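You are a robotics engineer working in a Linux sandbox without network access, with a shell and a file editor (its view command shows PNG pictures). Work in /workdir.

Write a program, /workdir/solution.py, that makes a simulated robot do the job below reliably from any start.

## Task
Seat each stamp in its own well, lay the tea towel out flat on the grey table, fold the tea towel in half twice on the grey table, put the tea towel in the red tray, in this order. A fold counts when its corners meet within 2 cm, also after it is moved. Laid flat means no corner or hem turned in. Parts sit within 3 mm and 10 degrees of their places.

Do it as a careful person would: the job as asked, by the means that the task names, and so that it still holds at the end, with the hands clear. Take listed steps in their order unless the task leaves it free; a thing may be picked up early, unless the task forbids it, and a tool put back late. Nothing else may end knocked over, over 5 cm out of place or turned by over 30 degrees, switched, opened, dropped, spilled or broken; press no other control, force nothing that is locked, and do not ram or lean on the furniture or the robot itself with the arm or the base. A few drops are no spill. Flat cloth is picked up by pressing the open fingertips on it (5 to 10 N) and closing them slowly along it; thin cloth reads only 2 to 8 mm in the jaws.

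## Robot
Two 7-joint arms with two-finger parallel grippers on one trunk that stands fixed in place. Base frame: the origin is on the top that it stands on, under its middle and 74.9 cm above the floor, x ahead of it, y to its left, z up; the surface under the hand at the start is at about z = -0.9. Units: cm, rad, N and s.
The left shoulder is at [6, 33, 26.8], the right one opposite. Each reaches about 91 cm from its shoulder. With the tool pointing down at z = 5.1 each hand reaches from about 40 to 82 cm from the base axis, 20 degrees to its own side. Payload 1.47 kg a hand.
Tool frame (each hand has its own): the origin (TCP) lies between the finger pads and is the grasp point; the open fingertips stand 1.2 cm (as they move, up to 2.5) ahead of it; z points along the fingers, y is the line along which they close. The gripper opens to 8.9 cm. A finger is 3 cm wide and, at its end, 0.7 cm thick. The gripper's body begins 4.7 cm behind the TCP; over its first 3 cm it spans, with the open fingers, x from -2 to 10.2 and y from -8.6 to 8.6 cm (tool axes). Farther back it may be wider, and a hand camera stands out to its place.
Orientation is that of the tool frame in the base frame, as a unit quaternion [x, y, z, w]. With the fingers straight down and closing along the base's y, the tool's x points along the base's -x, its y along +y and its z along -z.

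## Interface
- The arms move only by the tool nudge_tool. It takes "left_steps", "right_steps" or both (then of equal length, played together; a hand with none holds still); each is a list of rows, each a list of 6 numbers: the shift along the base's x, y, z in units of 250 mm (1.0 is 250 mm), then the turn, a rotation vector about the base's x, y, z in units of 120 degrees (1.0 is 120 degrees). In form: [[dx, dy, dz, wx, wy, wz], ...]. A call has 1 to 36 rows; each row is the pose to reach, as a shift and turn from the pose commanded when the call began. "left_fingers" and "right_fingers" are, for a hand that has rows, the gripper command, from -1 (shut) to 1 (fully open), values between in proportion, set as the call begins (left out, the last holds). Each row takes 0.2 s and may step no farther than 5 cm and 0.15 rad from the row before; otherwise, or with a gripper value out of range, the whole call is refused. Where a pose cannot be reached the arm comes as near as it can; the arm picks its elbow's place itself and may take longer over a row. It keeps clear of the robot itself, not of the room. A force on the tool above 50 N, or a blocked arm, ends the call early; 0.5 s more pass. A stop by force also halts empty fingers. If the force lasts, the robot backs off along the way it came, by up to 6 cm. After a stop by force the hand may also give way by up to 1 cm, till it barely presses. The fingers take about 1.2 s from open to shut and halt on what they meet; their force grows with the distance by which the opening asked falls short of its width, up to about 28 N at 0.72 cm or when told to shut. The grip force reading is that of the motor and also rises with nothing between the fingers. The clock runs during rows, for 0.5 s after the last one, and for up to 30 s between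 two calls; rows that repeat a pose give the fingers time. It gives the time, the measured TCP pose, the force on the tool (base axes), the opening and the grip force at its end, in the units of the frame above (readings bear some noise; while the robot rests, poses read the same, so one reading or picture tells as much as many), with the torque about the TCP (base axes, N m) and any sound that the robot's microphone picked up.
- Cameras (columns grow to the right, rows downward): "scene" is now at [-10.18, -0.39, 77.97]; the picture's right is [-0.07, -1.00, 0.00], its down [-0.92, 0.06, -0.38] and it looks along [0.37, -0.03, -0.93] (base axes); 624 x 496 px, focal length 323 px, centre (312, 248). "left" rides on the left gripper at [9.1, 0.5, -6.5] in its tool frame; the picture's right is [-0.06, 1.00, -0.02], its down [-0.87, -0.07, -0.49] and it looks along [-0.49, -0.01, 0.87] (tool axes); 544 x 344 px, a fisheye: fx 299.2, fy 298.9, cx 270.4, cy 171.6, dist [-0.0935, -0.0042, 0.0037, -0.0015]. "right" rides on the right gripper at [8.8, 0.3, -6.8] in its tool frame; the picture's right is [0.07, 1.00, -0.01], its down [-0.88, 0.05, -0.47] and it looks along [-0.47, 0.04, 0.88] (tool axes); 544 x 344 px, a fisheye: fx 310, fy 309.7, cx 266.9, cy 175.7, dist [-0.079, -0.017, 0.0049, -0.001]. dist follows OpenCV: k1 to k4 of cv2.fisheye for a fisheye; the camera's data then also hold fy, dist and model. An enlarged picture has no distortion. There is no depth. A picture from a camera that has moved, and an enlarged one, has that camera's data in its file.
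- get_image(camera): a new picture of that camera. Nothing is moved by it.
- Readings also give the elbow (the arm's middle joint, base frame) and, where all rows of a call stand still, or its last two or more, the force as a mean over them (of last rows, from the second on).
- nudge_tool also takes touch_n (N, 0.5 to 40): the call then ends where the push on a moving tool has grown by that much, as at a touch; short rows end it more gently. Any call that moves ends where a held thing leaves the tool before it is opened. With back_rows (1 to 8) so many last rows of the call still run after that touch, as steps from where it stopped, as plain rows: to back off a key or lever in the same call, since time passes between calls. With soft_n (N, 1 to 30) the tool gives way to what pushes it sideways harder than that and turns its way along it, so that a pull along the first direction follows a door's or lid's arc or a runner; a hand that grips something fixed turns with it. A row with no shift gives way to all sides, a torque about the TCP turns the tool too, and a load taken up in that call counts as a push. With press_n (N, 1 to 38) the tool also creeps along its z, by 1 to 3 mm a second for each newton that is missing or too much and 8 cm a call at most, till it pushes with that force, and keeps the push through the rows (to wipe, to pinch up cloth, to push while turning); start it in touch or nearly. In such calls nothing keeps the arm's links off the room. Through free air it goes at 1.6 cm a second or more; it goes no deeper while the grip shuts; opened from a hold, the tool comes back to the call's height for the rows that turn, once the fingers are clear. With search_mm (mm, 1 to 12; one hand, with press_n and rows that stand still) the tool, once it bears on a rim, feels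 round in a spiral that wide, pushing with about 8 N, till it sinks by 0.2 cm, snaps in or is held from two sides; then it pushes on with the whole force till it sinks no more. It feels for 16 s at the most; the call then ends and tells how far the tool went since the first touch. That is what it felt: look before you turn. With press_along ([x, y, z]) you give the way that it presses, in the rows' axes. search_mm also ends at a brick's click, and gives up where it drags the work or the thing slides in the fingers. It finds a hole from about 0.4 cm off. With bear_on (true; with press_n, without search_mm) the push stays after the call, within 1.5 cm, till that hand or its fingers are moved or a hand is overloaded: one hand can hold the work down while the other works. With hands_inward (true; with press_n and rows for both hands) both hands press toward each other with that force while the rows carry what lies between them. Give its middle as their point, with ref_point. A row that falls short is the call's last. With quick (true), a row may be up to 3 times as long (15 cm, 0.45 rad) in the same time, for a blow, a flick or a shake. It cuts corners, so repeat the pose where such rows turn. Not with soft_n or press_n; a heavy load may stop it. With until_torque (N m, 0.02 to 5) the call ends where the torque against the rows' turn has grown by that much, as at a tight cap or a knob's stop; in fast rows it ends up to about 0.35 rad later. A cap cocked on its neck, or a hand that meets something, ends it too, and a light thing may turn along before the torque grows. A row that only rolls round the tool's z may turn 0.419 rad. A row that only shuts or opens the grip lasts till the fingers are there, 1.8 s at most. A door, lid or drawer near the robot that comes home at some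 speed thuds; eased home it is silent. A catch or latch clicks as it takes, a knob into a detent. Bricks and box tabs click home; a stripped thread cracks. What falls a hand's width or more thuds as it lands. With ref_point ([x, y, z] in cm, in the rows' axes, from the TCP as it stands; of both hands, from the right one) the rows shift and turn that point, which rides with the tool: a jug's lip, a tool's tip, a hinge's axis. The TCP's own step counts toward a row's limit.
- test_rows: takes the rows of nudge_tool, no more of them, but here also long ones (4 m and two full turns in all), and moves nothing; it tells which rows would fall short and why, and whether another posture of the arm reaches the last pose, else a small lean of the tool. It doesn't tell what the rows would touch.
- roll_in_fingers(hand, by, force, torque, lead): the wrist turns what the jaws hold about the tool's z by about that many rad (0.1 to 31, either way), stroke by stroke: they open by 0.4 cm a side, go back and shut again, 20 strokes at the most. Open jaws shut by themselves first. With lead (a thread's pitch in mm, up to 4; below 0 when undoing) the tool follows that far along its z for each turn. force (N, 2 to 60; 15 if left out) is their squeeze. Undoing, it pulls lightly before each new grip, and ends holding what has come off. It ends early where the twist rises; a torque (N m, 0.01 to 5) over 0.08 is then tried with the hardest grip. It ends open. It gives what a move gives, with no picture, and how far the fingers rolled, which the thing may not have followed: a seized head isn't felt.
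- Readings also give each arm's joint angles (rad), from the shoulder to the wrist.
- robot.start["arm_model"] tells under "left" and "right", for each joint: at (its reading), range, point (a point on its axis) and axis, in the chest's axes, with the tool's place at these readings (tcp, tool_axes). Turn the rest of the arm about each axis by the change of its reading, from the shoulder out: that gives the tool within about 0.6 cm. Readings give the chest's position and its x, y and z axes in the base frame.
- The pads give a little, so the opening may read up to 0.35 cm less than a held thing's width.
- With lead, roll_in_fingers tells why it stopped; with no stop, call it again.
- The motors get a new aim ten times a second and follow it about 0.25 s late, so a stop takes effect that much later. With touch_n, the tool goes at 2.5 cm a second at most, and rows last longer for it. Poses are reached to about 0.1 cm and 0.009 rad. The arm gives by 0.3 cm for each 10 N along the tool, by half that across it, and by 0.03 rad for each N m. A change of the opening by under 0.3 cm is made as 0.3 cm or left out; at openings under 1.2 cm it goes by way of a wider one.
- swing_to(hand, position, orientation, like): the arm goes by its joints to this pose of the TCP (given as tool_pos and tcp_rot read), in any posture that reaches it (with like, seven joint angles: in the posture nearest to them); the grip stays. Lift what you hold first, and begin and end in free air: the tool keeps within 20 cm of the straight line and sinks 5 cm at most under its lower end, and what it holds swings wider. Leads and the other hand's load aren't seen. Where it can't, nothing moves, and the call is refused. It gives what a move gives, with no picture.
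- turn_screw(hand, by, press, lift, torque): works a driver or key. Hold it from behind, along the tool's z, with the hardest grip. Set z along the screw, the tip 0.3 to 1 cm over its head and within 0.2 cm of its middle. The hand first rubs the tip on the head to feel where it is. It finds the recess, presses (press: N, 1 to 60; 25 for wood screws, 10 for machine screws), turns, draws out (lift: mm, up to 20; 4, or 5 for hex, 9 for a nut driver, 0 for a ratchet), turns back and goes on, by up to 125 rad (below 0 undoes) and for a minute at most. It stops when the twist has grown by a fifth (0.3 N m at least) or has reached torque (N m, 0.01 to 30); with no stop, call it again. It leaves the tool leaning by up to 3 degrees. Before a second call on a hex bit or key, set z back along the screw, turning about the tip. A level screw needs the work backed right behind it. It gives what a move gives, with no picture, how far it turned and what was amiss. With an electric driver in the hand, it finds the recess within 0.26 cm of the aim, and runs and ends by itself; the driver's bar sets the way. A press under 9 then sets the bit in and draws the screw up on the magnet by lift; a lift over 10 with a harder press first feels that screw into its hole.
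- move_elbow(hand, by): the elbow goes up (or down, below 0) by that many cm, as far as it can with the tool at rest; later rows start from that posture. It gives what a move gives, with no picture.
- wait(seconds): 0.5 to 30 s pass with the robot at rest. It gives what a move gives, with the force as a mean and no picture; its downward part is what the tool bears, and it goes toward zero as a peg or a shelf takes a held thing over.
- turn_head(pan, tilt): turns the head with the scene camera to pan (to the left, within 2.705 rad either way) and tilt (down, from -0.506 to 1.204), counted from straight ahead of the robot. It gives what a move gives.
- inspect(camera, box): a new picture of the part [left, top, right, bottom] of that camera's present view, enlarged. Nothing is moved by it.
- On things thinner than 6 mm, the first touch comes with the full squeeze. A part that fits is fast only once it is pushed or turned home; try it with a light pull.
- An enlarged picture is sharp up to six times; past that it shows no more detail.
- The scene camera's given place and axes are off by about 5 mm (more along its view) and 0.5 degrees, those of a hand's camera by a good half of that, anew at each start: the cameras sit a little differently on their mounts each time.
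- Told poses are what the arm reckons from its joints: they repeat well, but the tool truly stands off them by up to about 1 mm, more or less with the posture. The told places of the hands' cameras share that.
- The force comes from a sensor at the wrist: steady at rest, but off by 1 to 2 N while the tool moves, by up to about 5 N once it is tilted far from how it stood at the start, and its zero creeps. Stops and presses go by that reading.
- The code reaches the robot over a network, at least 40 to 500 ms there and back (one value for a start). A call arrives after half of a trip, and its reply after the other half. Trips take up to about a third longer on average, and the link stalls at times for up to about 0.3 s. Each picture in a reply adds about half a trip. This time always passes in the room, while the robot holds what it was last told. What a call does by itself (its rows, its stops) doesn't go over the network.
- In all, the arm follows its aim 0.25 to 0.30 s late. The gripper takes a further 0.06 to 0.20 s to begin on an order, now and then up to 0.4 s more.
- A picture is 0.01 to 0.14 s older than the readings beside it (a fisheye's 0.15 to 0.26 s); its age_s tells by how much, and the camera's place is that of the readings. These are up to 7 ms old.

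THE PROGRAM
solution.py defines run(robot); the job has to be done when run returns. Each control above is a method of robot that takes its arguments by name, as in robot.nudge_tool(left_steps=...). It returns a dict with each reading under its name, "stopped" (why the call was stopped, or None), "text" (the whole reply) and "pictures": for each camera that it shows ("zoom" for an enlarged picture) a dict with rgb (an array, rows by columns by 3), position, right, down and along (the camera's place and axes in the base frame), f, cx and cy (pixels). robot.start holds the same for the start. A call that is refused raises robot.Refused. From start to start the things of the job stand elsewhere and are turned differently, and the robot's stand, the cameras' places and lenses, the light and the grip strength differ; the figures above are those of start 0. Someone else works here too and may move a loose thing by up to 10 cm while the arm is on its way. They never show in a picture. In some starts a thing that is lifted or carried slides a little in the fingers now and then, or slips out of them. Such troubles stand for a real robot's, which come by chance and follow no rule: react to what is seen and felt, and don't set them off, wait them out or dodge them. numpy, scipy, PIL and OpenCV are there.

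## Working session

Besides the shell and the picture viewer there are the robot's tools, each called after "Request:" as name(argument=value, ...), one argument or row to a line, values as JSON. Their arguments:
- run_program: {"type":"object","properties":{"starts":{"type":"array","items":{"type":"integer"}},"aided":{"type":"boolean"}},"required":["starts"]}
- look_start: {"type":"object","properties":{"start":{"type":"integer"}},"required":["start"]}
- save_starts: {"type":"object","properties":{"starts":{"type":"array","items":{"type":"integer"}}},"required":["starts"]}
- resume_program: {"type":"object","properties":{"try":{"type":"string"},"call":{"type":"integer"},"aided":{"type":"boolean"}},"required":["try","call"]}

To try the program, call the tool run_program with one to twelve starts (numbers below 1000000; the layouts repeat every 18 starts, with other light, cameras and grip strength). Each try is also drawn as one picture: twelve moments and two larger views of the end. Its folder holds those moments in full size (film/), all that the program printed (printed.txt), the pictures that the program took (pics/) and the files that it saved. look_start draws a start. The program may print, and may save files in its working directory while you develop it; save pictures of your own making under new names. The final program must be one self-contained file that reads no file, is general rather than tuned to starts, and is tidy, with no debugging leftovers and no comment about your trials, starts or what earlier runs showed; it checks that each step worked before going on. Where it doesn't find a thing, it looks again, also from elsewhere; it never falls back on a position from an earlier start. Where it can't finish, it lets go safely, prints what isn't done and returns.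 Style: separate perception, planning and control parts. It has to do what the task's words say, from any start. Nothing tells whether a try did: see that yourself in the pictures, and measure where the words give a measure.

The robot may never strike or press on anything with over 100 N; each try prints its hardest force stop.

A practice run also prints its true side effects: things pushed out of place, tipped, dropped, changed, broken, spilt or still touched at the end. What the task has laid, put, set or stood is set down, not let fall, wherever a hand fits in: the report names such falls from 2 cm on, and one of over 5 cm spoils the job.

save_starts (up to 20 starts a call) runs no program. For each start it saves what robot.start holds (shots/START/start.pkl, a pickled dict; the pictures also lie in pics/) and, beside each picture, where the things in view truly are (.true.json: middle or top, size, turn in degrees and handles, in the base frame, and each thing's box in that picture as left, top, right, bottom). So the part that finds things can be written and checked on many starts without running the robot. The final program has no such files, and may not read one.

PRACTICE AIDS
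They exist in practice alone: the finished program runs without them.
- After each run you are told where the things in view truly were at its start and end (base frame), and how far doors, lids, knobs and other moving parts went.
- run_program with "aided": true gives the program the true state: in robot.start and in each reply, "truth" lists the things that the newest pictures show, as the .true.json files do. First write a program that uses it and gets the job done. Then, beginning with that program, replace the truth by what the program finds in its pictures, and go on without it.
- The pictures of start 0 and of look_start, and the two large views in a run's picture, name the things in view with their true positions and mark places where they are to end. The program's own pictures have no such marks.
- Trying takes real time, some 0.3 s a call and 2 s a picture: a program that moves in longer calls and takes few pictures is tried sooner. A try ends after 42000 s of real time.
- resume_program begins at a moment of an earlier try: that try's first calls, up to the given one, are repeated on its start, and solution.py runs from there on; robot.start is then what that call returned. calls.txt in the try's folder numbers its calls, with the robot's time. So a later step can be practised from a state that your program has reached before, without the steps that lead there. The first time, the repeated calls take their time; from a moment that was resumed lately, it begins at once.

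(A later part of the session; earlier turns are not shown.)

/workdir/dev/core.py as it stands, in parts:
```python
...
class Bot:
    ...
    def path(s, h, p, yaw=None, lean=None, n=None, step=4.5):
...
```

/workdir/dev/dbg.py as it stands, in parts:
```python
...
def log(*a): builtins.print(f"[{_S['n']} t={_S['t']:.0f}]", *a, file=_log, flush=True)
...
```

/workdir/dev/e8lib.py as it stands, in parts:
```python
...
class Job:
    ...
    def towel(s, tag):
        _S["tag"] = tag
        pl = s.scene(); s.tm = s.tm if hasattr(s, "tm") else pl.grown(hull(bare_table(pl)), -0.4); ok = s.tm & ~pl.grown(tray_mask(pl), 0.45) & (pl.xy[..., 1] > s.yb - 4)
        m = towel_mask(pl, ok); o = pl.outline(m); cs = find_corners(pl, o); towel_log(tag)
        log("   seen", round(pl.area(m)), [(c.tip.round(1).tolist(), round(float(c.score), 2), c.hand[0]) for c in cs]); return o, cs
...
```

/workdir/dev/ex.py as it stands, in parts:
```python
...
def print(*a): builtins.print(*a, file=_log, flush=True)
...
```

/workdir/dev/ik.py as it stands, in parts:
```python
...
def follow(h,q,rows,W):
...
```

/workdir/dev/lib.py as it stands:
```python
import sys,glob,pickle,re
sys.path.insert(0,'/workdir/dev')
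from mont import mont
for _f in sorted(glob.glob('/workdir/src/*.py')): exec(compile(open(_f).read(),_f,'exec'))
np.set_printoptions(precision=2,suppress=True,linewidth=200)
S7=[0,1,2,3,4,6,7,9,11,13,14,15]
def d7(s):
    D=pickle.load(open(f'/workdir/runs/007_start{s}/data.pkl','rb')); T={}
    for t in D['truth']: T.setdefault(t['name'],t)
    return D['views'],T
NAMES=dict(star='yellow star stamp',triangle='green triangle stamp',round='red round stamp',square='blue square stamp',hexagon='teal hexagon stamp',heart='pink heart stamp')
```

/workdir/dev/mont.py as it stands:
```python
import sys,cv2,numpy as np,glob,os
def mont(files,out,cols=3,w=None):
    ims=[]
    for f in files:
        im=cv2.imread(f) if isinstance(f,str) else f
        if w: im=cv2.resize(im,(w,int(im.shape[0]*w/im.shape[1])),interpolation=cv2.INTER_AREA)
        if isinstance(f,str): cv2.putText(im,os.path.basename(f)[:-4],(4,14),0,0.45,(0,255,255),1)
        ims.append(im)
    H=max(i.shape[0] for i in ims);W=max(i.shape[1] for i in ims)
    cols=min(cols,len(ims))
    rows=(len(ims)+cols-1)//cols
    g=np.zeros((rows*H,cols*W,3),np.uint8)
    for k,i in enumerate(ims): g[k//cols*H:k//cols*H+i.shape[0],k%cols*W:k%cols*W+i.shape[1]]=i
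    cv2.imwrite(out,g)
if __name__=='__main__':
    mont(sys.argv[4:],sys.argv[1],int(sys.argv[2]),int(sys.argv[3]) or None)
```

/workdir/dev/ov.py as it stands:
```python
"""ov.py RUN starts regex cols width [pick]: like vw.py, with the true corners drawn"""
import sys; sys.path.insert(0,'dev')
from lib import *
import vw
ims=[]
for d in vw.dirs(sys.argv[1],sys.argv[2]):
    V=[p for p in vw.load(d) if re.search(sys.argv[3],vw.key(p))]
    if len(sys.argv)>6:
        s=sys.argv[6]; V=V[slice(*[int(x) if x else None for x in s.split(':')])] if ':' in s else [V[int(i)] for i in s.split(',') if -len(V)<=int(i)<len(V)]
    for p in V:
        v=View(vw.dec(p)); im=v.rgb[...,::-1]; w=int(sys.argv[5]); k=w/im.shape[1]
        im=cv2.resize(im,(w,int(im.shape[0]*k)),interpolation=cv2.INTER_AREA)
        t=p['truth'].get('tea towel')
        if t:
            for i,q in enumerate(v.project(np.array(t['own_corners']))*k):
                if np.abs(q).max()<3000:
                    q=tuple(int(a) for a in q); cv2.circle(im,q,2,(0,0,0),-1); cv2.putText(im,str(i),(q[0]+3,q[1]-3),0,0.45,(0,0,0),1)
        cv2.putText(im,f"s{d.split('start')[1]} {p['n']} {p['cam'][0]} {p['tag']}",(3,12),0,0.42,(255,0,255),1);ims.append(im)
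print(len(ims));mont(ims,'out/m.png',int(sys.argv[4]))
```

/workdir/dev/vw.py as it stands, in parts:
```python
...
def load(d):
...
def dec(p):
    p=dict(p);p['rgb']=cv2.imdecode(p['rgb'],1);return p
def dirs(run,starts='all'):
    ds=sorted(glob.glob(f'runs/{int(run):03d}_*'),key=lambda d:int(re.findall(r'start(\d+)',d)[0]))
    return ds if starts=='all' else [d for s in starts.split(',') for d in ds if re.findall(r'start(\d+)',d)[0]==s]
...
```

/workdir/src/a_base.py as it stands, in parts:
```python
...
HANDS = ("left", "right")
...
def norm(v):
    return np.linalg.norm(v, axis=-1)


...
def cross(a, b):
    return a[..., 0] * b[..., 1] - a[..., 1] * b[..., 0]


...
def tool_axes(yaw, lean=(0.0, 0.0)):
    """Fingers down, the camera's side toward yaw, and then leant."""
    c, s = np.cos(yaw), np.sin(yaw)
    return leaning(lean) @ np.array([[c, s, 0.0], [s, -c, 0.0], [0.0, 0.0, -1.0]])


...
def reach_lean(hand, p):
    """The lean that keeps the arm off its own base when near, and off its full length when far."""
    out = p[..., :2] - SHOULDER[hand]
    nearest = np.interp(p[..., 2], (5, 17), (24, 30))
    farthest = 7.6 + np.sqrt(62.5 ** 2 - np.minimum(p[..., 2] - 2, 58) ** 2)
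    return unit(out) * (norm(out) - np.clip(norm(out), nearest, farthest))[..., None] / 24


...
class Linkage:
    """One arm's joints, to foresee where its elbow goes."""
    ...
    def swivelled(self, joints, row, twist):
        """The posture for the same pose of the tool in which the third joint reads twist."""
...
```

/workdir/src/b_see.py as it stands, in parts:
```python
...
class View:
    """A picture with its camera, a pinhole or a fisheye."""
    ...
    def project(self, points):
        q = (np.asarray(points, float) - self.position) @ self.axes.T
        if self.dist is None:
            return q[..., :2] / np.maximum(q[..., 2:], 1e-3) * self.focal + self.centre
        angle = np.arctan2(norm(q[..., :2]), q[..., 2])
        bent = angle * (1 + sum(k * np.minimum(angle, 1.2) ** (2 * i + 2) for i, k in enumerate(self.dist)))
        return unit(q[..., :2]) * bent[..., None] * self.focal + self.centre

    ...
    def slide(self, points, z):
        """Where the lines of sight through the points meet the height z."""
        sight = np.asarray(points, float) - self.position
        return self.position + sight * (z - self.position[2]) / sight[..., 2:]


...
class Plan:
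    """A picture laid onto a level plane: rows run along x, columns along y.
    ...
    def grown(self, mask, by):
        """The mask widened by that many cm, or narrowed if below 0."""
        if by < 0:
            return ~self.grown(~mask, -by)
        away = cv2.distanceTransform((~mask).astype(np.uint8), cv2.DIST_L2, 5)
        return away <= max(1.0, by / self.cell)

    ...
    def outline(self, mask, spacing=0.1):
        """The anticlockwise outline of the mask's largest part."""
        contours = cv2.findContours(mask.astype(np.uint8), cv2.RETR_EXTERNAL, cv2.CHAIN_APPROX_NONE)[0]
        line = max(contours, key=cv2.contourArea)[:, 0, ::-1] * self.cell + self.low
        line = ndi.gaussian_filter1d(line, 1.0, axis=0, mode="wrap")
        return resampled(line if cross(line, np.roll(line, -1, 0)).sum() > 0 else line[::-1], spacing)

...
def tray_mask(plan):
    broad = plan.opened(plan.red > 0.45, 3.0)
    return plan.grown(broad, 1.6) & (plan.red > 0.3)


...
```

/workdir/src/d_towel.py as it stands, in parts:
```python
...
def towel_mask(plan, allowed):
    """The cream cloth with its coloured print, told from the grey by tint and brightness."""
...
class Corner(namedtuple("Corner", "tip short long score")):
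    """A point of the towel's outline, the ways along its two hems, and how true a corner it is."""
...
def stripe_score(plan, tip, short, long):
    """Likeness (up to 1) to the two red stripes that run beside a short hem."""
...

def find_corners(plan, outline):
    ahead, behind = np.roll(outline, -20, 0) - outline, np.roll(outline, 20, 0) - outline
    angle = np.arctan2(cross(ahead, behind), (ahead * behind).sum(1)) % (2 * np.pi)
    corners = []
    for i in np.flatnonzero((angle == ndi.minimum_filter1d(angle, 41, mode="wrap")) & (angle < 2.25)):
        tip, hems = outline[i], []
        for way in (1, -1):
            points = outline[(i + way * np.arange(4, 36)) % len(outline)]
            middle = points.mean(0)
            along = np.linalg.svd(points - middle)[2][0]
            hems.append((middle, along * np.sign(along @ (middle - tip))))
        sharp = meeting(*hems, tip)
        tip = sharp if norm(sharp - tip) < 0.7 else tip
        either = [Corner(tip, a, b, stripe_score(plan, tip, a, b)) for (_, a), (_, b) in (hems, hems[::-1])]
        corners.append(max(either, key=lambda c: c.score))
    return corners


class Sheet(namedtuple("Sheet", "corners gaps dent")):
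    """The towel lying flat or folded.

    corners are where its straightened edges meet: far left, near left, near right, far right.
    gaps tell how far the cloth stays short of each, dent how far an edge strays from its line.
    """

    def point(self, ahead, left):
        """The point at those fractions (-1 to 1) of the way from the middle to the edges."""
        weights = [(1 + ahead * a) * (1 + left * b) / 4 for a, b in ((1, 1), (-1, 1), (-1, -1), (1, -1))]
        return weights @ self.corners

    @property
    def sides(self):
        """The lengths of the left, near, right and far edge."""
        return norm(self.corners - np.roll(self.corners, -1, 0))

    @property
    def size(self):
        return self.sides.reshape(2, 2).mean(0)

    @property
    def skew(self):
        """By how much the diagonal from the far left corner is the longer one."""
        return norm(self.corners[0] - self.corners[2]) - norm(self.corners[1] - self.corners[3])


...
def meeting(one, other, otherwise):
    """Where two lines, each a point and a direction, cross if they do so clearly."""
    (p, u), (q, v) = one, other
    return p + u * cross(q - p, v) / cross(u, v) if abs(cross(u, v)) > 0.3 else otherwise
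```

View /workdir/out/m.png

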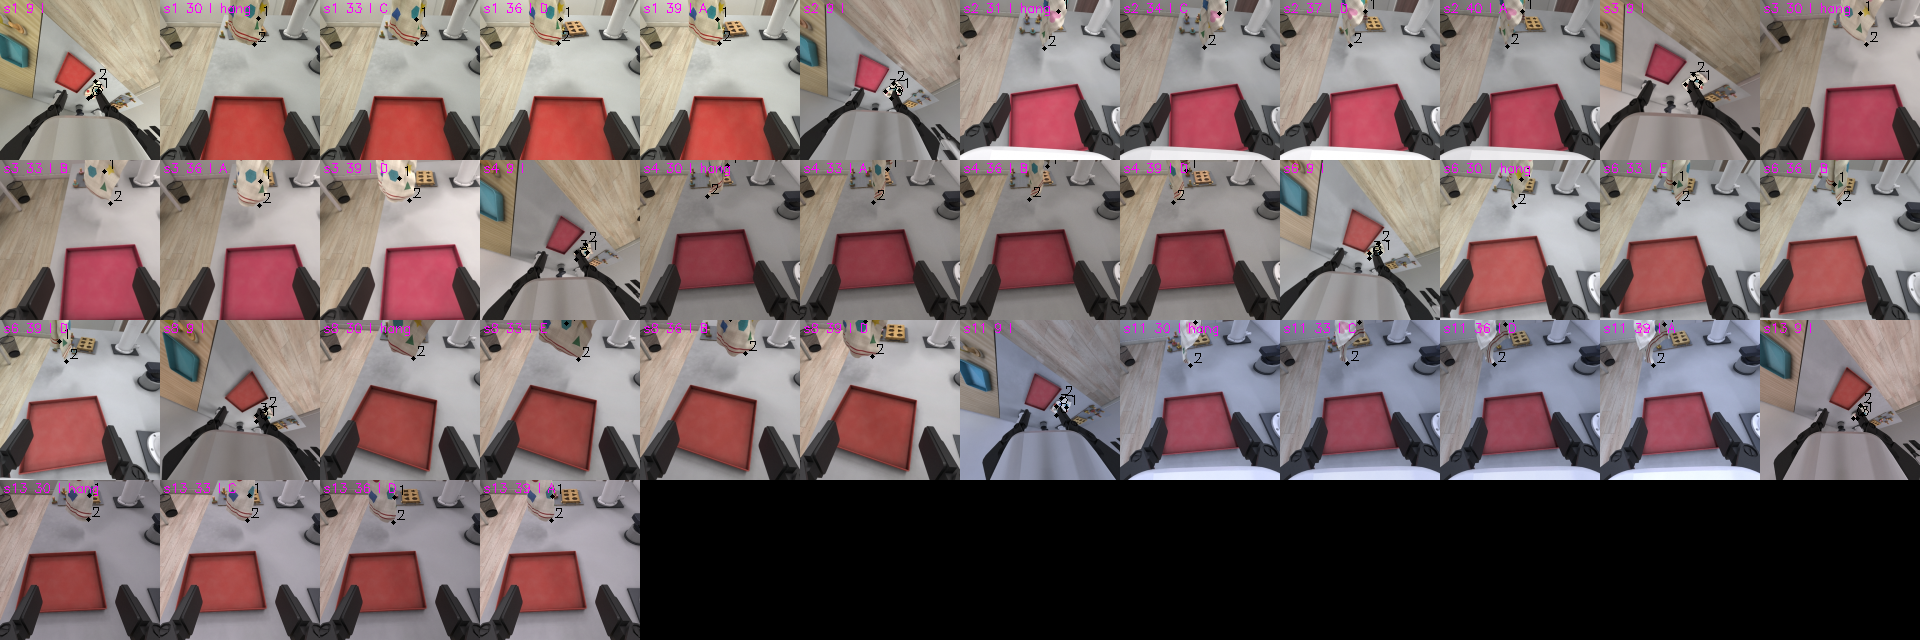

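```bash
cd /workdir
sed -n 51,93p dev/e8lib.py | cut -c1-250; python3 dev/ov.py 11 all "scene" 6 320 1:4 
```

```text
    def pair(s, x, h, span, inward, lean=0.0):
        return {k: Pose(s.z((x, s.yc + SIDE[k] * span / 2), h), -SIDE[k] * inward, (lean, 0)) for k in HANDS}
    def route(s, *pairs, **k): return s.a.move({h: [p[h] for p in pairs] for h in HANDS}, **k)
    def stretch(s, x, h, inward, most, lean=0.0):
        a = s.a
        a.move({k: Pose(s.z(a.position(k), 16)) for k in HANDS}, step=3.5); d = max(a.span(), 23)
        u = (a.position("left") - a.position("right"))[:2]; m = (a.position("left") + a.position("right"))[:2] / 2
        half = wrap(np.pi / 2 - heading(u)) / 2; m = (m + (x + 8, s.yc)) / 2
        mid = {k: Pose(s.z(m + SIDE[k] * turned(unit(u), half) * d / 2, (16 + h) / 2), -half - SIDE[k] * inward) for k in HANDS}
        s.route(mid, s.pair(x, h, d, inward, lean), step=3.5); s.held()
        st = s.route(s.pair(x, h, most, inward, lean), step=0.3, touch_n=3)
        log("stretch", round(d, 1), "->", round(a.span(), 1), a.force("left"), a.force("right"), bool(st)); s.held(); return a.span()
    def let_go(s, hands, w=5):
        s.a.stay(hands, w); s.a.shift(hands, 10 * UP, step=3)
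    def flatten(s):
        a = s.a
        o, cs = s.towel("heap"); c = max(cs, key=lambda c: min(c.score, 0.88) - 0.001 * c.tip[0]); H = c.hand; O = OTHER[H]; sg = SIDE[H]
        s.take(H, c)
        a.move({H: [Pose(s.z((26, s.yc), 25)), Pose(s.z((18, s.yc - 4 * sg), 55), -2.0 * sg)]}, step=4); s.held([H]); a.stay([H], rows=3)
        a.go(H, s.z((58, s.yc + 12 * sg), 22), -2.2 * sg, step=3)
        for k in range(3):
            s.held([H]); o, cs = s.towel("kite" if k == 0 else "spread"); p = a.position(H)
            good = [c for c in cs if c.score > 0.84 and c.hand == O and 19 < norm(s.z(c.tip, TIP) - p) < 31 and k > 0]
            if good:
                s.take(O, max(good, key=lambda c: c.score))
                span = s.stretch(46, 45, 0.6, 52)
                if span < 31: break
            else:
                far = o[norm(o - p[:2]).argmax()]; u = unit(p[:2] - far)
                c = min(cs, key=lambda c: norm(c.tip - far) - 5 * c.score)
                if norm(c.tip - far) > 5: c = Corner(far, turned(u, .7), turned(u, -.7), 0)
                s.take(O, c)
                span = s.stretch(36, 35, np.pi / 2, 56, -0.2)
            span -= 2.5
            s.route(s.pair(27, 35, span, np.pi / 2, -0.5), step=2); a.stay(HANDS, rows=4); s.c.look("scene", s.z((30, 0), 15), 25); towel_log("crown hang")
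            s.route(s.pair(36, 24, span, np.pi / 2, -0.3), s.pair(57, 12, span, np.pi / 2), step=2.5); s.held()
            s.c.look("scene", s.z((40, 0), 0), 28); towel_log("crown")
            a.go(O, s.z((s.xf - 7, s.yc - 13 * sg), 5), step=3); s.let_go([O]); s.park([O])
        else: raise Setback("no partner")
        xe = s.xf - 42.5; span -= 0.7; _S["tag"] = "hang"
        s.route(s.pair(s.xf + 2, 44, span, np.pi / 4, 0.3), s.pair(s.xf + 2, 38, span, np.pi / 4, 0.3), step=2); s.held(); s.c.look("scene", s.z((52, 0), 10), 25); towel_log("hang")
        s.route(s.pair(xe + 14, 10, span, np.pi / 4), s.pair(xe + 3, 4.2, span, np.pi / 4), s.pair(xe, 3.1, span, np.pi / 4), step=2.2); s.held()
        s.let_go(HANDS); s.route(s.pair(36, 20, 30, 0)); s.park(); s.towel("laid")
24
```

View /workdir/out/m.png

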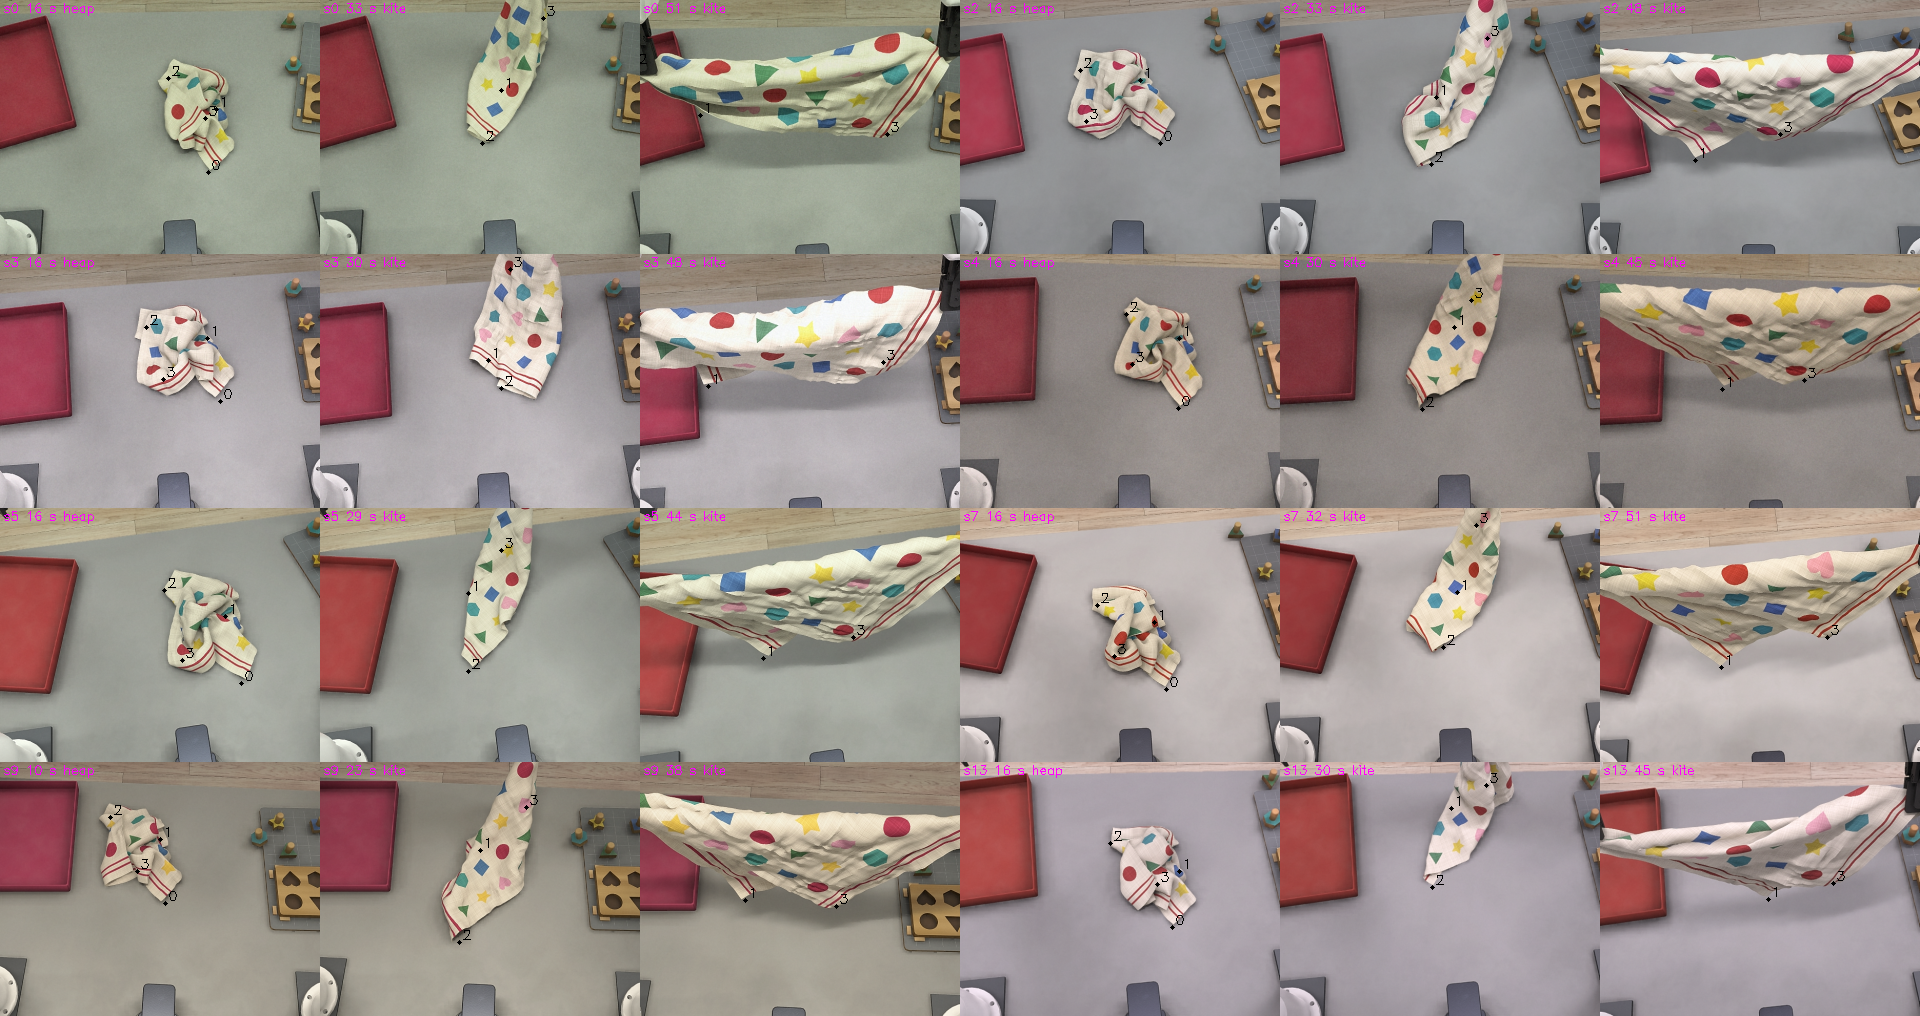

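```bash
cd /workdir
grep -n "LOOK\|SETBACK\|PINCH" runs/021_start0/log.txt | cut -c1-170 | head -12
cat > dev/t10.py <<'E'
import sys; sys.path.insert(0,'dev')
from lib import *
import vw
ims=[]
for d in vw.dirs(21,'0,2,3,5'):
    V=vw.load(d); bad=[int(m) for m in re.findall(r'\[(\d+) t=\d+\] SETBACK the corner has moved',open(d+'/log.txt').read())]
    for p in [p for p in V if p['n'] in bad][:2]:
        v=View(vw.dec(p)); C=np.array(p['truth']['tea towel']['own_corners']); c=C[norm(v.project(C)-272).argmin()]
        o=[q for q in V if q['cam']==p['cam']][0]; P0=Plan(View(vw.dec(o)),np.array([38,0,0.]),np.array([34,70]),.25)
        P=Plan(v,c,10,.08,P0.grey,True); m=towel_mask(P,~P.grown(tray_mask(P),.45))
        print(d,p['n'],p['cam'],c,np.round(P0.grey,3),np.round(P.grey,3),[(k.tip.round(1),round(float(k.score),2)) for k in find_corners(P,P.outline(m))])
        im=P.rgb.astype(np.uint8).copy(); im[m&~P.grown(m,-.1)]=(0,255,0)
        ims+= [cv2.resize(v.rgb[...,::-1],(250,250)), np.ascontiguousarray(im[::-1,::-1,::-1])]
mont(ims,'out/m.png',8)
E
python3 dev/t10.py
```

```text
4:[50 t=75] LOOK 291 [([20.8, -7.2], 0.93, 'r')]
6:[60 t=90] PINCH True [('r', [22.7, -7.4, 3.3], 0.36, 3.3)]
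7:[66 t=104] LOOK 390 [([59.4, -15.1], 0.53, 'r'), ([23.0, 7.7], 0.58, 'l')]
9:[74 t=118] PINCH True [('l', [28.2, 7.6, 3.2], 0.36, 3.7)]
10:[89 t=146] LOOK 520 [([59.2, -20.3], 0.83, 'r'), ([41.1, 11.2], 0.92, 'r'), ([40.4, -4.5], 0.9, 'l')]
12:[92 t=151] SETBACK the corner has moved ['run', '_take_short_hem', '_take']
13:[105 t=172] LOOK 494 [([41.1, 10.9], 0.92, 'r'), ([41.0, -5.5], 0.9, 'l')]
15:[108 t=177] SETBACK the corner has moved ['run', '_take_short_hem', '_take']
16:[116 t=187] LOOK 494 [([41.0, -5.6], 0.89, 'l'), ([41.1, 11.0], 0.94, 'r')]
18:[119 t=192] SETBACK the corner has moved ['run', '_take_short_hem', '_take']
19:[127 t=203] LOOK 494 [([41.1, 10.9], 0.94, 'r'), ([41.0, -5.4], 0.88, 'l')]
21:[130 t=208] SETBACK the corner has moved ['run', '_take_short_hem', '_take']
runs/021_start0 92 left [41.4 -4.2 -0.8] [ 0.07 -0.05] [ 0.07 -0.05] [(array([ 51.3, -14. ]), 0.44), (array([51.3,  3.3]), 0.26), (array([43.1,  5.9]), 0.05)]
runs/021_start0 108 left [42.  -5.  -0.8] [ 0.07 -0.05] [ 0.07 -0.05] [(array([ 51.8, -13.6]), 0.66), (array([51.9,  2.9]), 0.25), (array([44. ,  4.7]), 0.07)]
runs/021_start2 152 left [32.2  7.6  1.7] [-0.01 -0.  ] [-0.01 -0.  ] [(array([32.1, -2.4]), 0.88), (array([42.1, -2.4]), 0.19), (array([42.1,  7.1]), 0.21), (array([32.2,  7.5]), 0.85)]
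runs/021_start3 203 left [ 33.2 -19.8   0.9] [0.03 0.04] [0.03 0.04] [(array([ 29.9, -23.3]), 0.32), (array([ 32.9, -19.3]), 0.62), (array([ 38. , -20.4]), 0.2), (array([ 41.8, -15. ]), 0.29), (array([ 22.7, -14.3]), 0.76)]
runs/021_start3 295 left [ 46.4 -10.3  -0.1] [0.03 0.04] [0.03 0.04] [(array([ 52.5, -12.8]), 0.19), (array([53.2, -4.9]), 0.09), (array([40.3, -4.9]), 0.1)]
runs/021_start5 334 right [39.7 11.4 -0.8] [ 0.03 -0.03] [ 0.03 -0.03] [(array([45. ,  1.4]), 0.26), (array([49.6,  1.4]), 0.24), (array([49.6, 17. ]), 0.19), (array([46.9, 20.1]), 0.09), (array([38.5, 12.5]), 0.46)]
runs/021_start5 345 right [39.7 11.4 -0.8] [ 0.03 -0.03] [ 0.03 -0.03] [(array([45. ,  1.4]), 0.27), (array([49.6,  1.4]), 0.25), (array([49.6, 17. ]), 0.2), (array([46.9, 19.4]), 0.1), (array([38.5, 12.5]), 0.46)]
```

View /workdir/out/m.png

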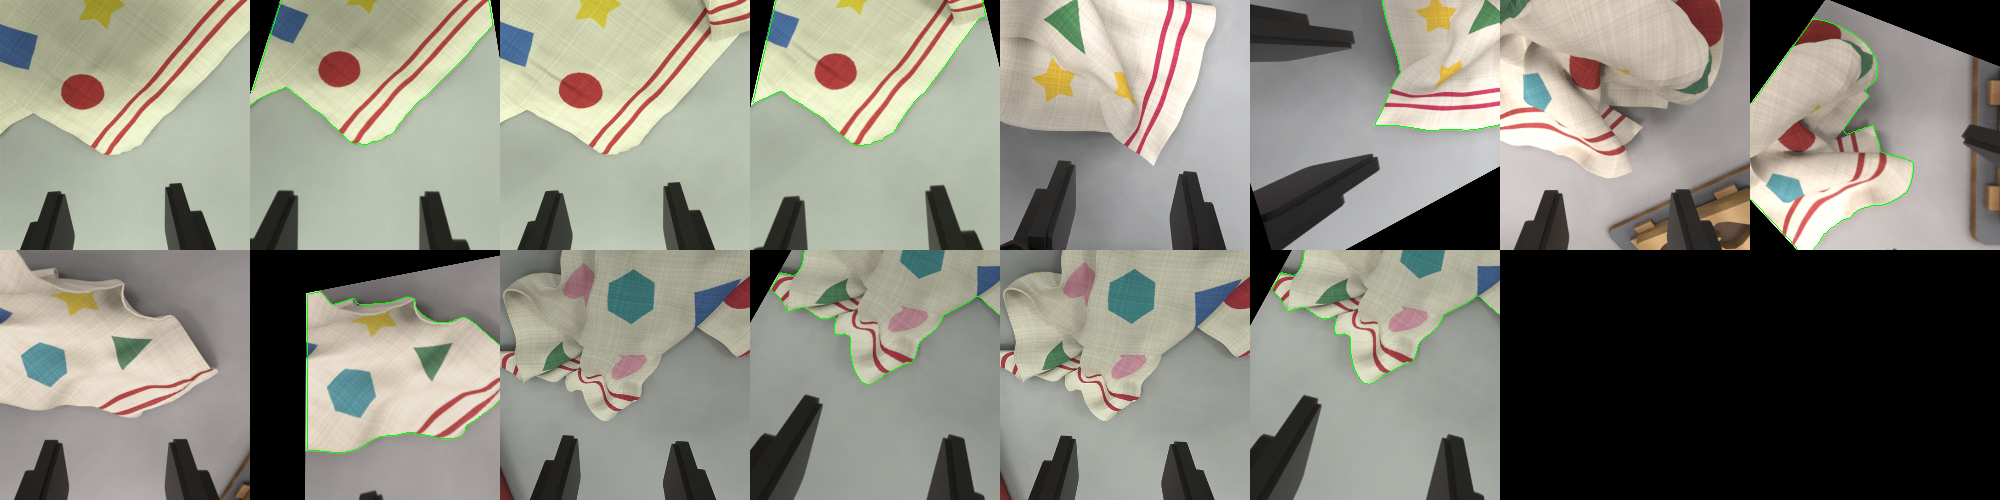

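```bash
cd /workdir && python3 - <<'E'
import re
s=open('src/d_towel.py').read()
a=s.index('def find_corners'); b=s.index('class Sheet')
s=s[:a]+'''def find_corners(plan, outline):
    ahead, behind = np.roll(outline, -30, 0) - outline, np.roll(outline, 30, 0) - outline
    angle = np.arctan2(cross(ahead, behind), (ahead * behind).sum(1)) % (2 * np.pi)
    angle = ndi.uniform_filter1d(angle, 11, mode="wrap")
    corners = []
    for i in np.flatnonzero((angle == ndi.minimum_filter1d(angle, 41, mode="wrap")) & (angle < 2.35)):
        tip, hems = outline[i], []
        for way in (1, -1):
            points = outline[(i + way * np.arange(11, 42)) % len(outline)]
            middle = points.mean(0)
            along = np.linalg.svd(points - middle)[2][0]
            hems.append((middle, along * np.sign(along @ (middle - tip))))
        sharp = meeting(*hems, tip)
        tip = sharp if norm(sharp - tip) < 2 else tip
        either = [Corner(tip, a, b, stripe_score(plan, tip, a, b)) for (_, a), (_, b) in (hems, hems[::-1])]
        corners.append(max(either, key=lambda c: c.score))
    return corners


'''+s[b:]
open('src/d_towel.py','w').write(s)
E
cat > dev/t11.py <<'E'
import sys; sys.path.insert(0,'dev')
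from lib import *
import vw
from multiprocessing import Pool
def one(d):
    V=vw.load(d); out=[]; G={}
    for p in V:
        v=None
        if p['cam'] not in G: G[p['cam']]=Plan(View(vw.dec(p)),np.array([38,0,0.]),np.array([34,70]),.25).grey
        if p['cam']=='scene' and p['tag']=='look' and len(out)<40:
            v=View(vw.dec(p)); C=np.array(p['truth']['tea towel']['own_corners']); z=p['truth']['grey table']['top'][2]
            P=Plan(v,np.array([37,2,z]),np.array([29,31]),.125,G['scene'],True)
            m=towel_mask(P,(P.xy[...,0]<56)&(P.xy[...,1]>-21)&~P.grown(tray_mask(P),.45)); Cs=v.slide(C,z)[:,:2]
            for k in find_corners(P,P.outline(m)):
                if k.tip[0]<53 and k.tip[1]>-18: out.append((round(float(k.score),2),round(float(norm(Cs-k.tip).min()),1),d[-2:],p['n']))
    return out
R=sorted(sum(Pool(7).map(one,vw.dirs(21)),[]),reverse=True)
print([r[:2] for r in R if r[0]>.6])
E
python3 dev/t11.py; nproc
```

```text
[(0.94, 0.4), (0.93, 1.4), (0.93, 1.0), (0.93, 0.9), (0.93, 0.6), (0.93, 0.5), (0.93, 0.5), (0.93, 0.5), (0.93, 0.5), (0.93, 0.5), (0.92, 1.3), (0.92, 1.2), (0.92, 1.1), (0.92, 0.8), (0.92, 0.6), (0.92, 0.6), (0.92, 0.6), (0.92, 0.5), (0.92, 0.5), (0.91, 1.3), (0.91, 1.1), (0.91, 0.9), (0.91, 0.7), (0.91, 0.6), (0.91, 0.2), (0.9, 4.6), (0.9, 1.6), (0.9, 1.5), (0.9, 1.5), (0.9, 1.5), (0.9, 1.3), (0.9, 0.8), (0.89, 1.5), (0.89, 1.5), (0.89, 0.8), (0.89, 0.6), (0.88, 1.9), (0.88, 1.8), (0.88, 1.2), (0.88, 1.1), (0.88, 0.9), (0.88, 0.8), (0.88, 0.6), (0.87, 6.8), (0.87, 1.3), (0.87, 1.2), (0.87, 0.6), (0.86, 5.8), (0.86, 2.1), (0.86, 1.1), (0.86, 0.5), (0.85, 0.6), (0.85, 0.6), (0.85, 0.6), (0.84, 2.1), (0.84, 1.2), (0.84, 0.5), (0.83, 2.1), (0.83, 0.8), (0.83, 0.6), (0.82, 1.1), (0.81, 2.0), (0.8, 1.9), (0.78, 9.1), (0.78, 5.6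), (0.78, 1.5), (0.78, 0.7), (0.77, 1.5), (0.77, 1.4), (0.77, 1.4), (0.76, 5.8), (0.76, 5.5), (0.76, 1.6), (0.76, 1.2), (0.75, 0.8), (0.74, 9.1), (0.74, 1.9), (0.73, 6.1), (0.73, 1.7), (0.73, 0.3), (0.72, 2.9), (0.72, 2.9), (0.72, 1.1), (0.68, 5.5), (0.68, 0.4), (0.67, 6.8), (0.67, 0.2), (0.64, 0.8), (0.63, 0.7), (0.62, 11.7), (0.62, 7.3)]
2
```

```bash
cd /workdir && grep -n "SHEET\|SETBACK\|SHORT\|SPAN" runs/021_start2/log.txt | cut -c1-300 | tail -6; cat dev/ik.py | head -20; cat > dev/t12.py <<'E'
import sys; sys.path.insert(0,'dev')
from lib import *
def load(d):
    out=[]
    with open(d+'/moves.pkl','rb') as f:
        while True:
            try: out.append(pickle.load(f))
            except EOFError: return out
if __name__=='__main__':
  for m in load('runs/021_start2')[-8:]:
    a=m['after']; print(m['n'],m['name'],a['right_tool_pos'],a['right_joint angles'],a['right_elbow'])
  S=pickle.load(open('shots/2/start.pkl','rb')); L=Linkage(S['arm_model']['right'],S['chest position'])
  q0=np.array(S['right_joint angles']); q0=L.swivelled(q0,(np.array(S['right_tool_pos']),Rotation.from_quat(S['right_tcp_rot']).as_matrix()),0)
  for z in (3,6.5,10,14,20,30):
    rows=[(p,tool_axes(2.0,reach_lean('right',p))) for p in np.r_[np.linspace(S['right_tool_pos'],(6+40*.5,-33+40*.866,z),20),[(6+r*.5,-33+r*.866,z) for r in range(40,15,-2)]]]
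    Q,E=L.follow(q0,rows); print(z,Q[-7:,3],E[-7:,0].round(0))
E
python3 dev/t12.py
```

```text
23:[152 t=240] SETBACK the corner has moved ['_take_short_hem', '_fan_out', '_take']
37:[234 t=376] SETBACK no short hem was found ['run', 'run', '_take_short_hem']
47:[299 t=482] SPAN 23.62000822368282
48:[311 t=507] SHEET [[54.900001525878906, 15.899999618530273], [12.800000190734863, 13.699999809265137], [13.600000381469727, -14.100000381469727], [55.70000076293945, -12.0]] sides [42.1  27.79 42.09 27.96] skew 0.99 gaps [0.94 0.14 0.26 0.38] dent 1.1
50:[323 t=524] SETBACK the right elbow has no room ['_move', 'move', '_mind_elbow']
51:[327 t=530] SETBACK the right elbow has no room ['_move', 'move', '_mind_elbow']
import pickle,glob,numpy as np
from scipy.spatial.transform import Rotation as R
np.set_printoptions(precision=2,suppress=True)
st=pickle.load(open('shots/0/start.pkl','rb'));AM=st['arm_model']
def load(f):
    o=[]
    with open(f,'rb') as g:
        while 1:
            try:o.append(pickle.load(g))
            except EOFError:return o

def fk(h,q):
    m=AM[h];Rm=np.eye(3);t=np.array([0,0,26.79]);P=[];A=[]
    for p,a,d in zip(np.array(m['point']),np.array(m['axis']),q-np.array(m['at'])):
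        P.append(Rm@p+t);A.append(Rm@a);r=R.from_rotvec(a*d).as_matrix();t=t+Rm@(p-r@p);Rm=Rm@r
    return Rm@m['tcp']+t,Rm@np.array(m['tool_axes']).T,np.array(P),np.array(A)
def follow(h,q,rows,W):
    q=np.array(q);p0,R0,_,_=fk(h,q);E=[];last=np.zeros(6)
    for row in np.array(rows):
        for u in (.5,1):
320 nudge_tool [28.3, -11.68, 2.66] [2.557, 0.321, -1.646, 2.78, 0.723, 0.499, -0.052] [1.48, -23.7, 54.71]
321 nudge_tool [28.32, -11.71, 2.57] [2.548, 0.318, -1.637, 2.782, 0.723, 0.492, -0.054] [1.59, -23.69, 54.7]
322 nudge_tool [28.44, -12.78, 2.41] [2.566, 0.312, -1.674, 2.806, 0.735, 0.478, -0.089] [1.7, -24.01, 54.79]
323 nudge_tool [28.33, -13.02, 6.3] [2.813, 0.511, -1.953, 2.796, 0.771, 0.709, -0.124] [-4.4, -24.29, 53.29]
324 nudge_tool [28.34, -12.97, 6.3] [2.808, 0.51, -1.95, 2.793, 0.768, 0.71, -0.122] [-4.3, -24.31, 53.28]
325 nudge_tool [28.33, -12.97, 6.29] [2.808, 0.508, -1.95, 2.793, 0.768, 0.71, -0.122] [-4.3, -24.31, 53.28]
326 nudge_tool [28.35, -12.97, 6.3] [2.808, 0.51, -1.95, 2.793, 0.768, 0.71, -0.124] [-4.3, -24.31, 53.28]
327 nudge_tool [28.35, -12.98, 6.29] [2.808, 0.51, -1.95, 2.793, 0.768, 0.71, -0.124] [-4.3, -24.31, 53.28]
3 [2.9  2.96 3.02 3.02 3.02 3.02 3.01] [ 1. -2. -4. -5. -6. -6. -6.]
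6.5 [2.87 2.93 2.97 2.96 2.96 2.96 2.96] [14. 14. 13. 14. 14. 14. 14.]
10 [2.83 2.87 2.87 2.86 2.86 2.86 2.86] [-10. -12. -12. -12. -12. -12. -12.]
14 [2.75 2.75 2.74 2.74 2.74 2.74 2.74] [-13. -13. -13. -13. -13. -13. -13.]
20 [2.59 2.58 2.57 2.57 2.58 2.58 2.59] [-14. -14. -14. -14. -14. -14. -14.]
30 [2.33 2.32 2.31 2.31 2.32 2.33 2.34] [-15. -15. -14. -14. -14. -14. -14.]
```

```bash
cd /workdir && cat > dev/t13.py <<'E'
import sys; sys.path.insert(0,'dev')
from lib import *
from t12 import load
for s in sys.argv[2:]:
  S=pickle.load(open(f'shots/0/start.pkl','rb')); M=load(f'runs/{sys.argv[1]}_start{s}')
  for h in HANDS:
    out=[]
    for m in M:
        b,a=np.array(m['before'][h+'_joint angles']),np.array(m['after'][h+'_joint angles'])
        if abs(a[2]-b[2])>.25: out.append(f"{m['n']}{m['name'][0]}{'P' if 'press_n' in m['args'] else ''} q3 {b[2]:.1f}>{a[2]:.1f} q2 {a[1]:.1f} q4 {a[3]:.2f} q5 {a[4]:.1f} q6 {a[5]:.1f} {np.round(m['before'][h+'_tool_pos']).astype(int).tolist()}>{np.round(m['after'][h+'_tool_pos']).astype(int).tolist()}".replace(', ',','))
    print(s,h,len(out)); print('\n'.join(out[-11:]))
E
python3 dev/t13.py 021 2 8
```

```text
2 left 11
67n q3 0.1>0.4 q2 -0.0 q4 2.40 q5 0.0 q6 0.8 [46,30,24]>[36,4,13]
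78n q3 0.4>0.1 q2 -0.3 q4 1.91 q5 0.1 q6 1.7 [35,4,16]>[34,15,38]
97n q3 -0.1>0.3 q2 -0.0 q4 2.40 q5 0.0 q6 0.8 [46,30,24]>[33,2,13]
106n q3 0.3>-0.0 q2 -0.3 q4 1.92 q5 0.1 q6 1.7 [33,2,16]>[34,14,38]
181n q3 -0.2>0.2 q2 0.1 q4 2.26 q5 -0.0 q6 0.8 [46,30,24]>[34,-2,13]
190n q3 0.1>-0.2 q2 -0.3 q4 1.90 q5 0.1 q6 1.7 [34,-2,16]>[34,13,38]
210n q3 -0.4>0.2 q2 0.1 q4 2.23 q5 -0.0 q6 0.8 [46,30,24]>[29,-7,13]
221n q3 0.2>-0.4 q2 -0.4 q4 1.94 q5 -0.0 q6 1.7 [27,-8,16]>[34,16,38]
287n q3 -0.8>-0.5 q2 0.3 q4 1.98 q5 0.2 q6 0.9 [46,30,24]>[40,-6,13]
301n q3 -0.6>-0.2 q2 -0.3 q4 3.05 q5 -0.1 q6 0.4 [61,12,38]>[18,12,3]
326n q3 -0.2>-0.4 q2 -0.3 q4 2.25 q5 -0.1 q6 1.1 [28,14,14]>[46,30,24]
2 right 30
162n q3 -1.8>-1.1 q2 -0.3 q4 2.26 q5 -0.3 q6 1.1 [50,-12,13]>[47,-25,21]
178n q3 -0.7>-2.0 q2 -0.6 q4 1.64 q5 -0.5 q6 1.3 [18,5,55]>[58,-11,22]
190n q3 -2.1>-0.8 q2 -0.5 q4 1.88 q5 -0.2 q6 1.7 [58,-12,16]>[34,-12,38]
204s q3 -1.0>-0.5 q2 0.4 q4 1.96 q5 0.2 q6 0.9 [56,-16,12]>[56,-16,12]
205n q3 -0.5>-0.0 q2 0.0 q4 1.06 q5 -0.0 q6 2.1 [56,-16,12]>[18,4,55]
207n q3 -0.0>-0.6 q2 0.4 q4 1.66 q5 0.2 q6 1.2 [18,4,55]>[58,-12,22]
248n q3 -0.6>-0.2 q2 0.5 q4 1.63 q5 0.1 q6 1.0 [46,-30,24]>[44,13,13]
261n q3 -0.2>-0.8 q2 0.4 q4 1.65 q5 0.3 q6 1.2 [18,4,55]>[58,-12,22]
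301n q3 -0.9>-0.5 q2 -0.3 q4 3.02 q5 -0.4 q6 0.4 [61,-11,38]>[18,-11,3]
320n q3 -1.3>-1.6 q2 0.3 q4 2.78 q5 0.7 q6 0.5 [41,-12,6]>[28,-12,3]
323n q3 -1.7>-2.0 q2 0.5 q4 2.80 q5 0.8 q6 0.7 [28,-13,2]>[28,-13,6]
8 left 24
343n q3 1.1>2.1 q2 -0.3 q4 2.50 q5 0.5 q6 0.5 [39,14,14]>[39,11,3]
350n q3 2.0>1.1 q2 0.5 q4 1.81 q5 -0.4 q6 1.2 [39,11,4]>[50,2,20]
353n q3 1.1>2.0 q2 0.3 q4 2.48 q5 -0.4 q6 0.8 [30,2,4]>[30,2,13]
363n q3 2.0>1.7 q2 1.2 q4 2.57 q5 -1.3 q6 1.3 [46,30,24]>[39,25,7]
368n q3 1.5>1.8 q2 1.1 q4 2.32 q5 -1.1 q6 1.4 [40,11,4]>[40,11,14]
372n q3 2.0>1.7 q2 1.1 q4 2.25 q5 -1.1 q6 1.4 [46,30,24]>[31,-2,13]
373n q3 1.7>1.5 q2 1.2 q4 2.21 q5 -1.4 q6 1.3 [31,-2,13]>[29,-6,4]
377n q3 1.5>1.7 q2 1.1 q4 1.76 q5 -1.1 q6 1.6 [29,-6,4]>[41,-6,22]
378n q3 1.7>2.0 q2 1.2 q4 2.27 q5 -1.0 q6 1.7 [41,-6,22]>[44,30,22]
379n q3 2.0>1.5 q2 1.2 q4 2.40 q5 -1.3 q6 1.3 [44,30,22]>[41,14,4]
383n q3 1.5>1.8 q2 1.1 q4 2.35 q5 -1.1 q6 1.4 [41,14,4]>[41,14,13]
8 right 31
309n q3 0.3>0.0 q2 -0.4 q4 2.62 q5 0.0 q6 0.9 [16,-13,6]>[36,-18,16]
311n q3 0.0>-0.2 q2 -0.5 q4 2.08 q5 0.2 q6 1.3 [36,-18,16]>[36,-7,39]
314n q3 -0.2>0.5 q2 -0.4 q4 3.04 q5 0.4 q6 0.5 [36,-7,39]>[17,-13,3]
318n q3 0.5>0.2 q2 -0.4 q4 2.61 q5 0.1 q6 0.9 [16,-14,6]>[36,-18,16]
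320n q3 0.2>-0.1 q2 -0.4 q4 2.08 q5 0.3 q6 1.3 [36,-18,16]>[36,-7,39]
331n q3 -0.0>0.4 q2 -0.7 q4 2.45 q5 0.2 q6 1.5 [35,-14,4]>[25,-16,26]
333n q3 0.4>0.7 q2 0.5 q4 2.18 q5 -0.5 q6 0.6 [25,-16,26]>[25,11,3]
338n q3 0.8>0.3 q2 -0.3 q4 1.98 q5 0.4 q6 1.3 [25,14,12]>[38,-3,39]
341n q3 0.3>0.7 q2 -0.3 q4 2.28 q5 0.3 q6 1.0 [38,-3,39]>[39,-7,23]
355n q3 0.8>0.1 q2 -0.6 q4 2.40 q5 0.3 q6 1.2 [29,-14,13]>[34,-13,29]
356n q3 0.1>-0.1 q2 -0.5 q4 2.13 q5 0.3 q6 1.4 [34,-13,29]>[36,-12,39]
```

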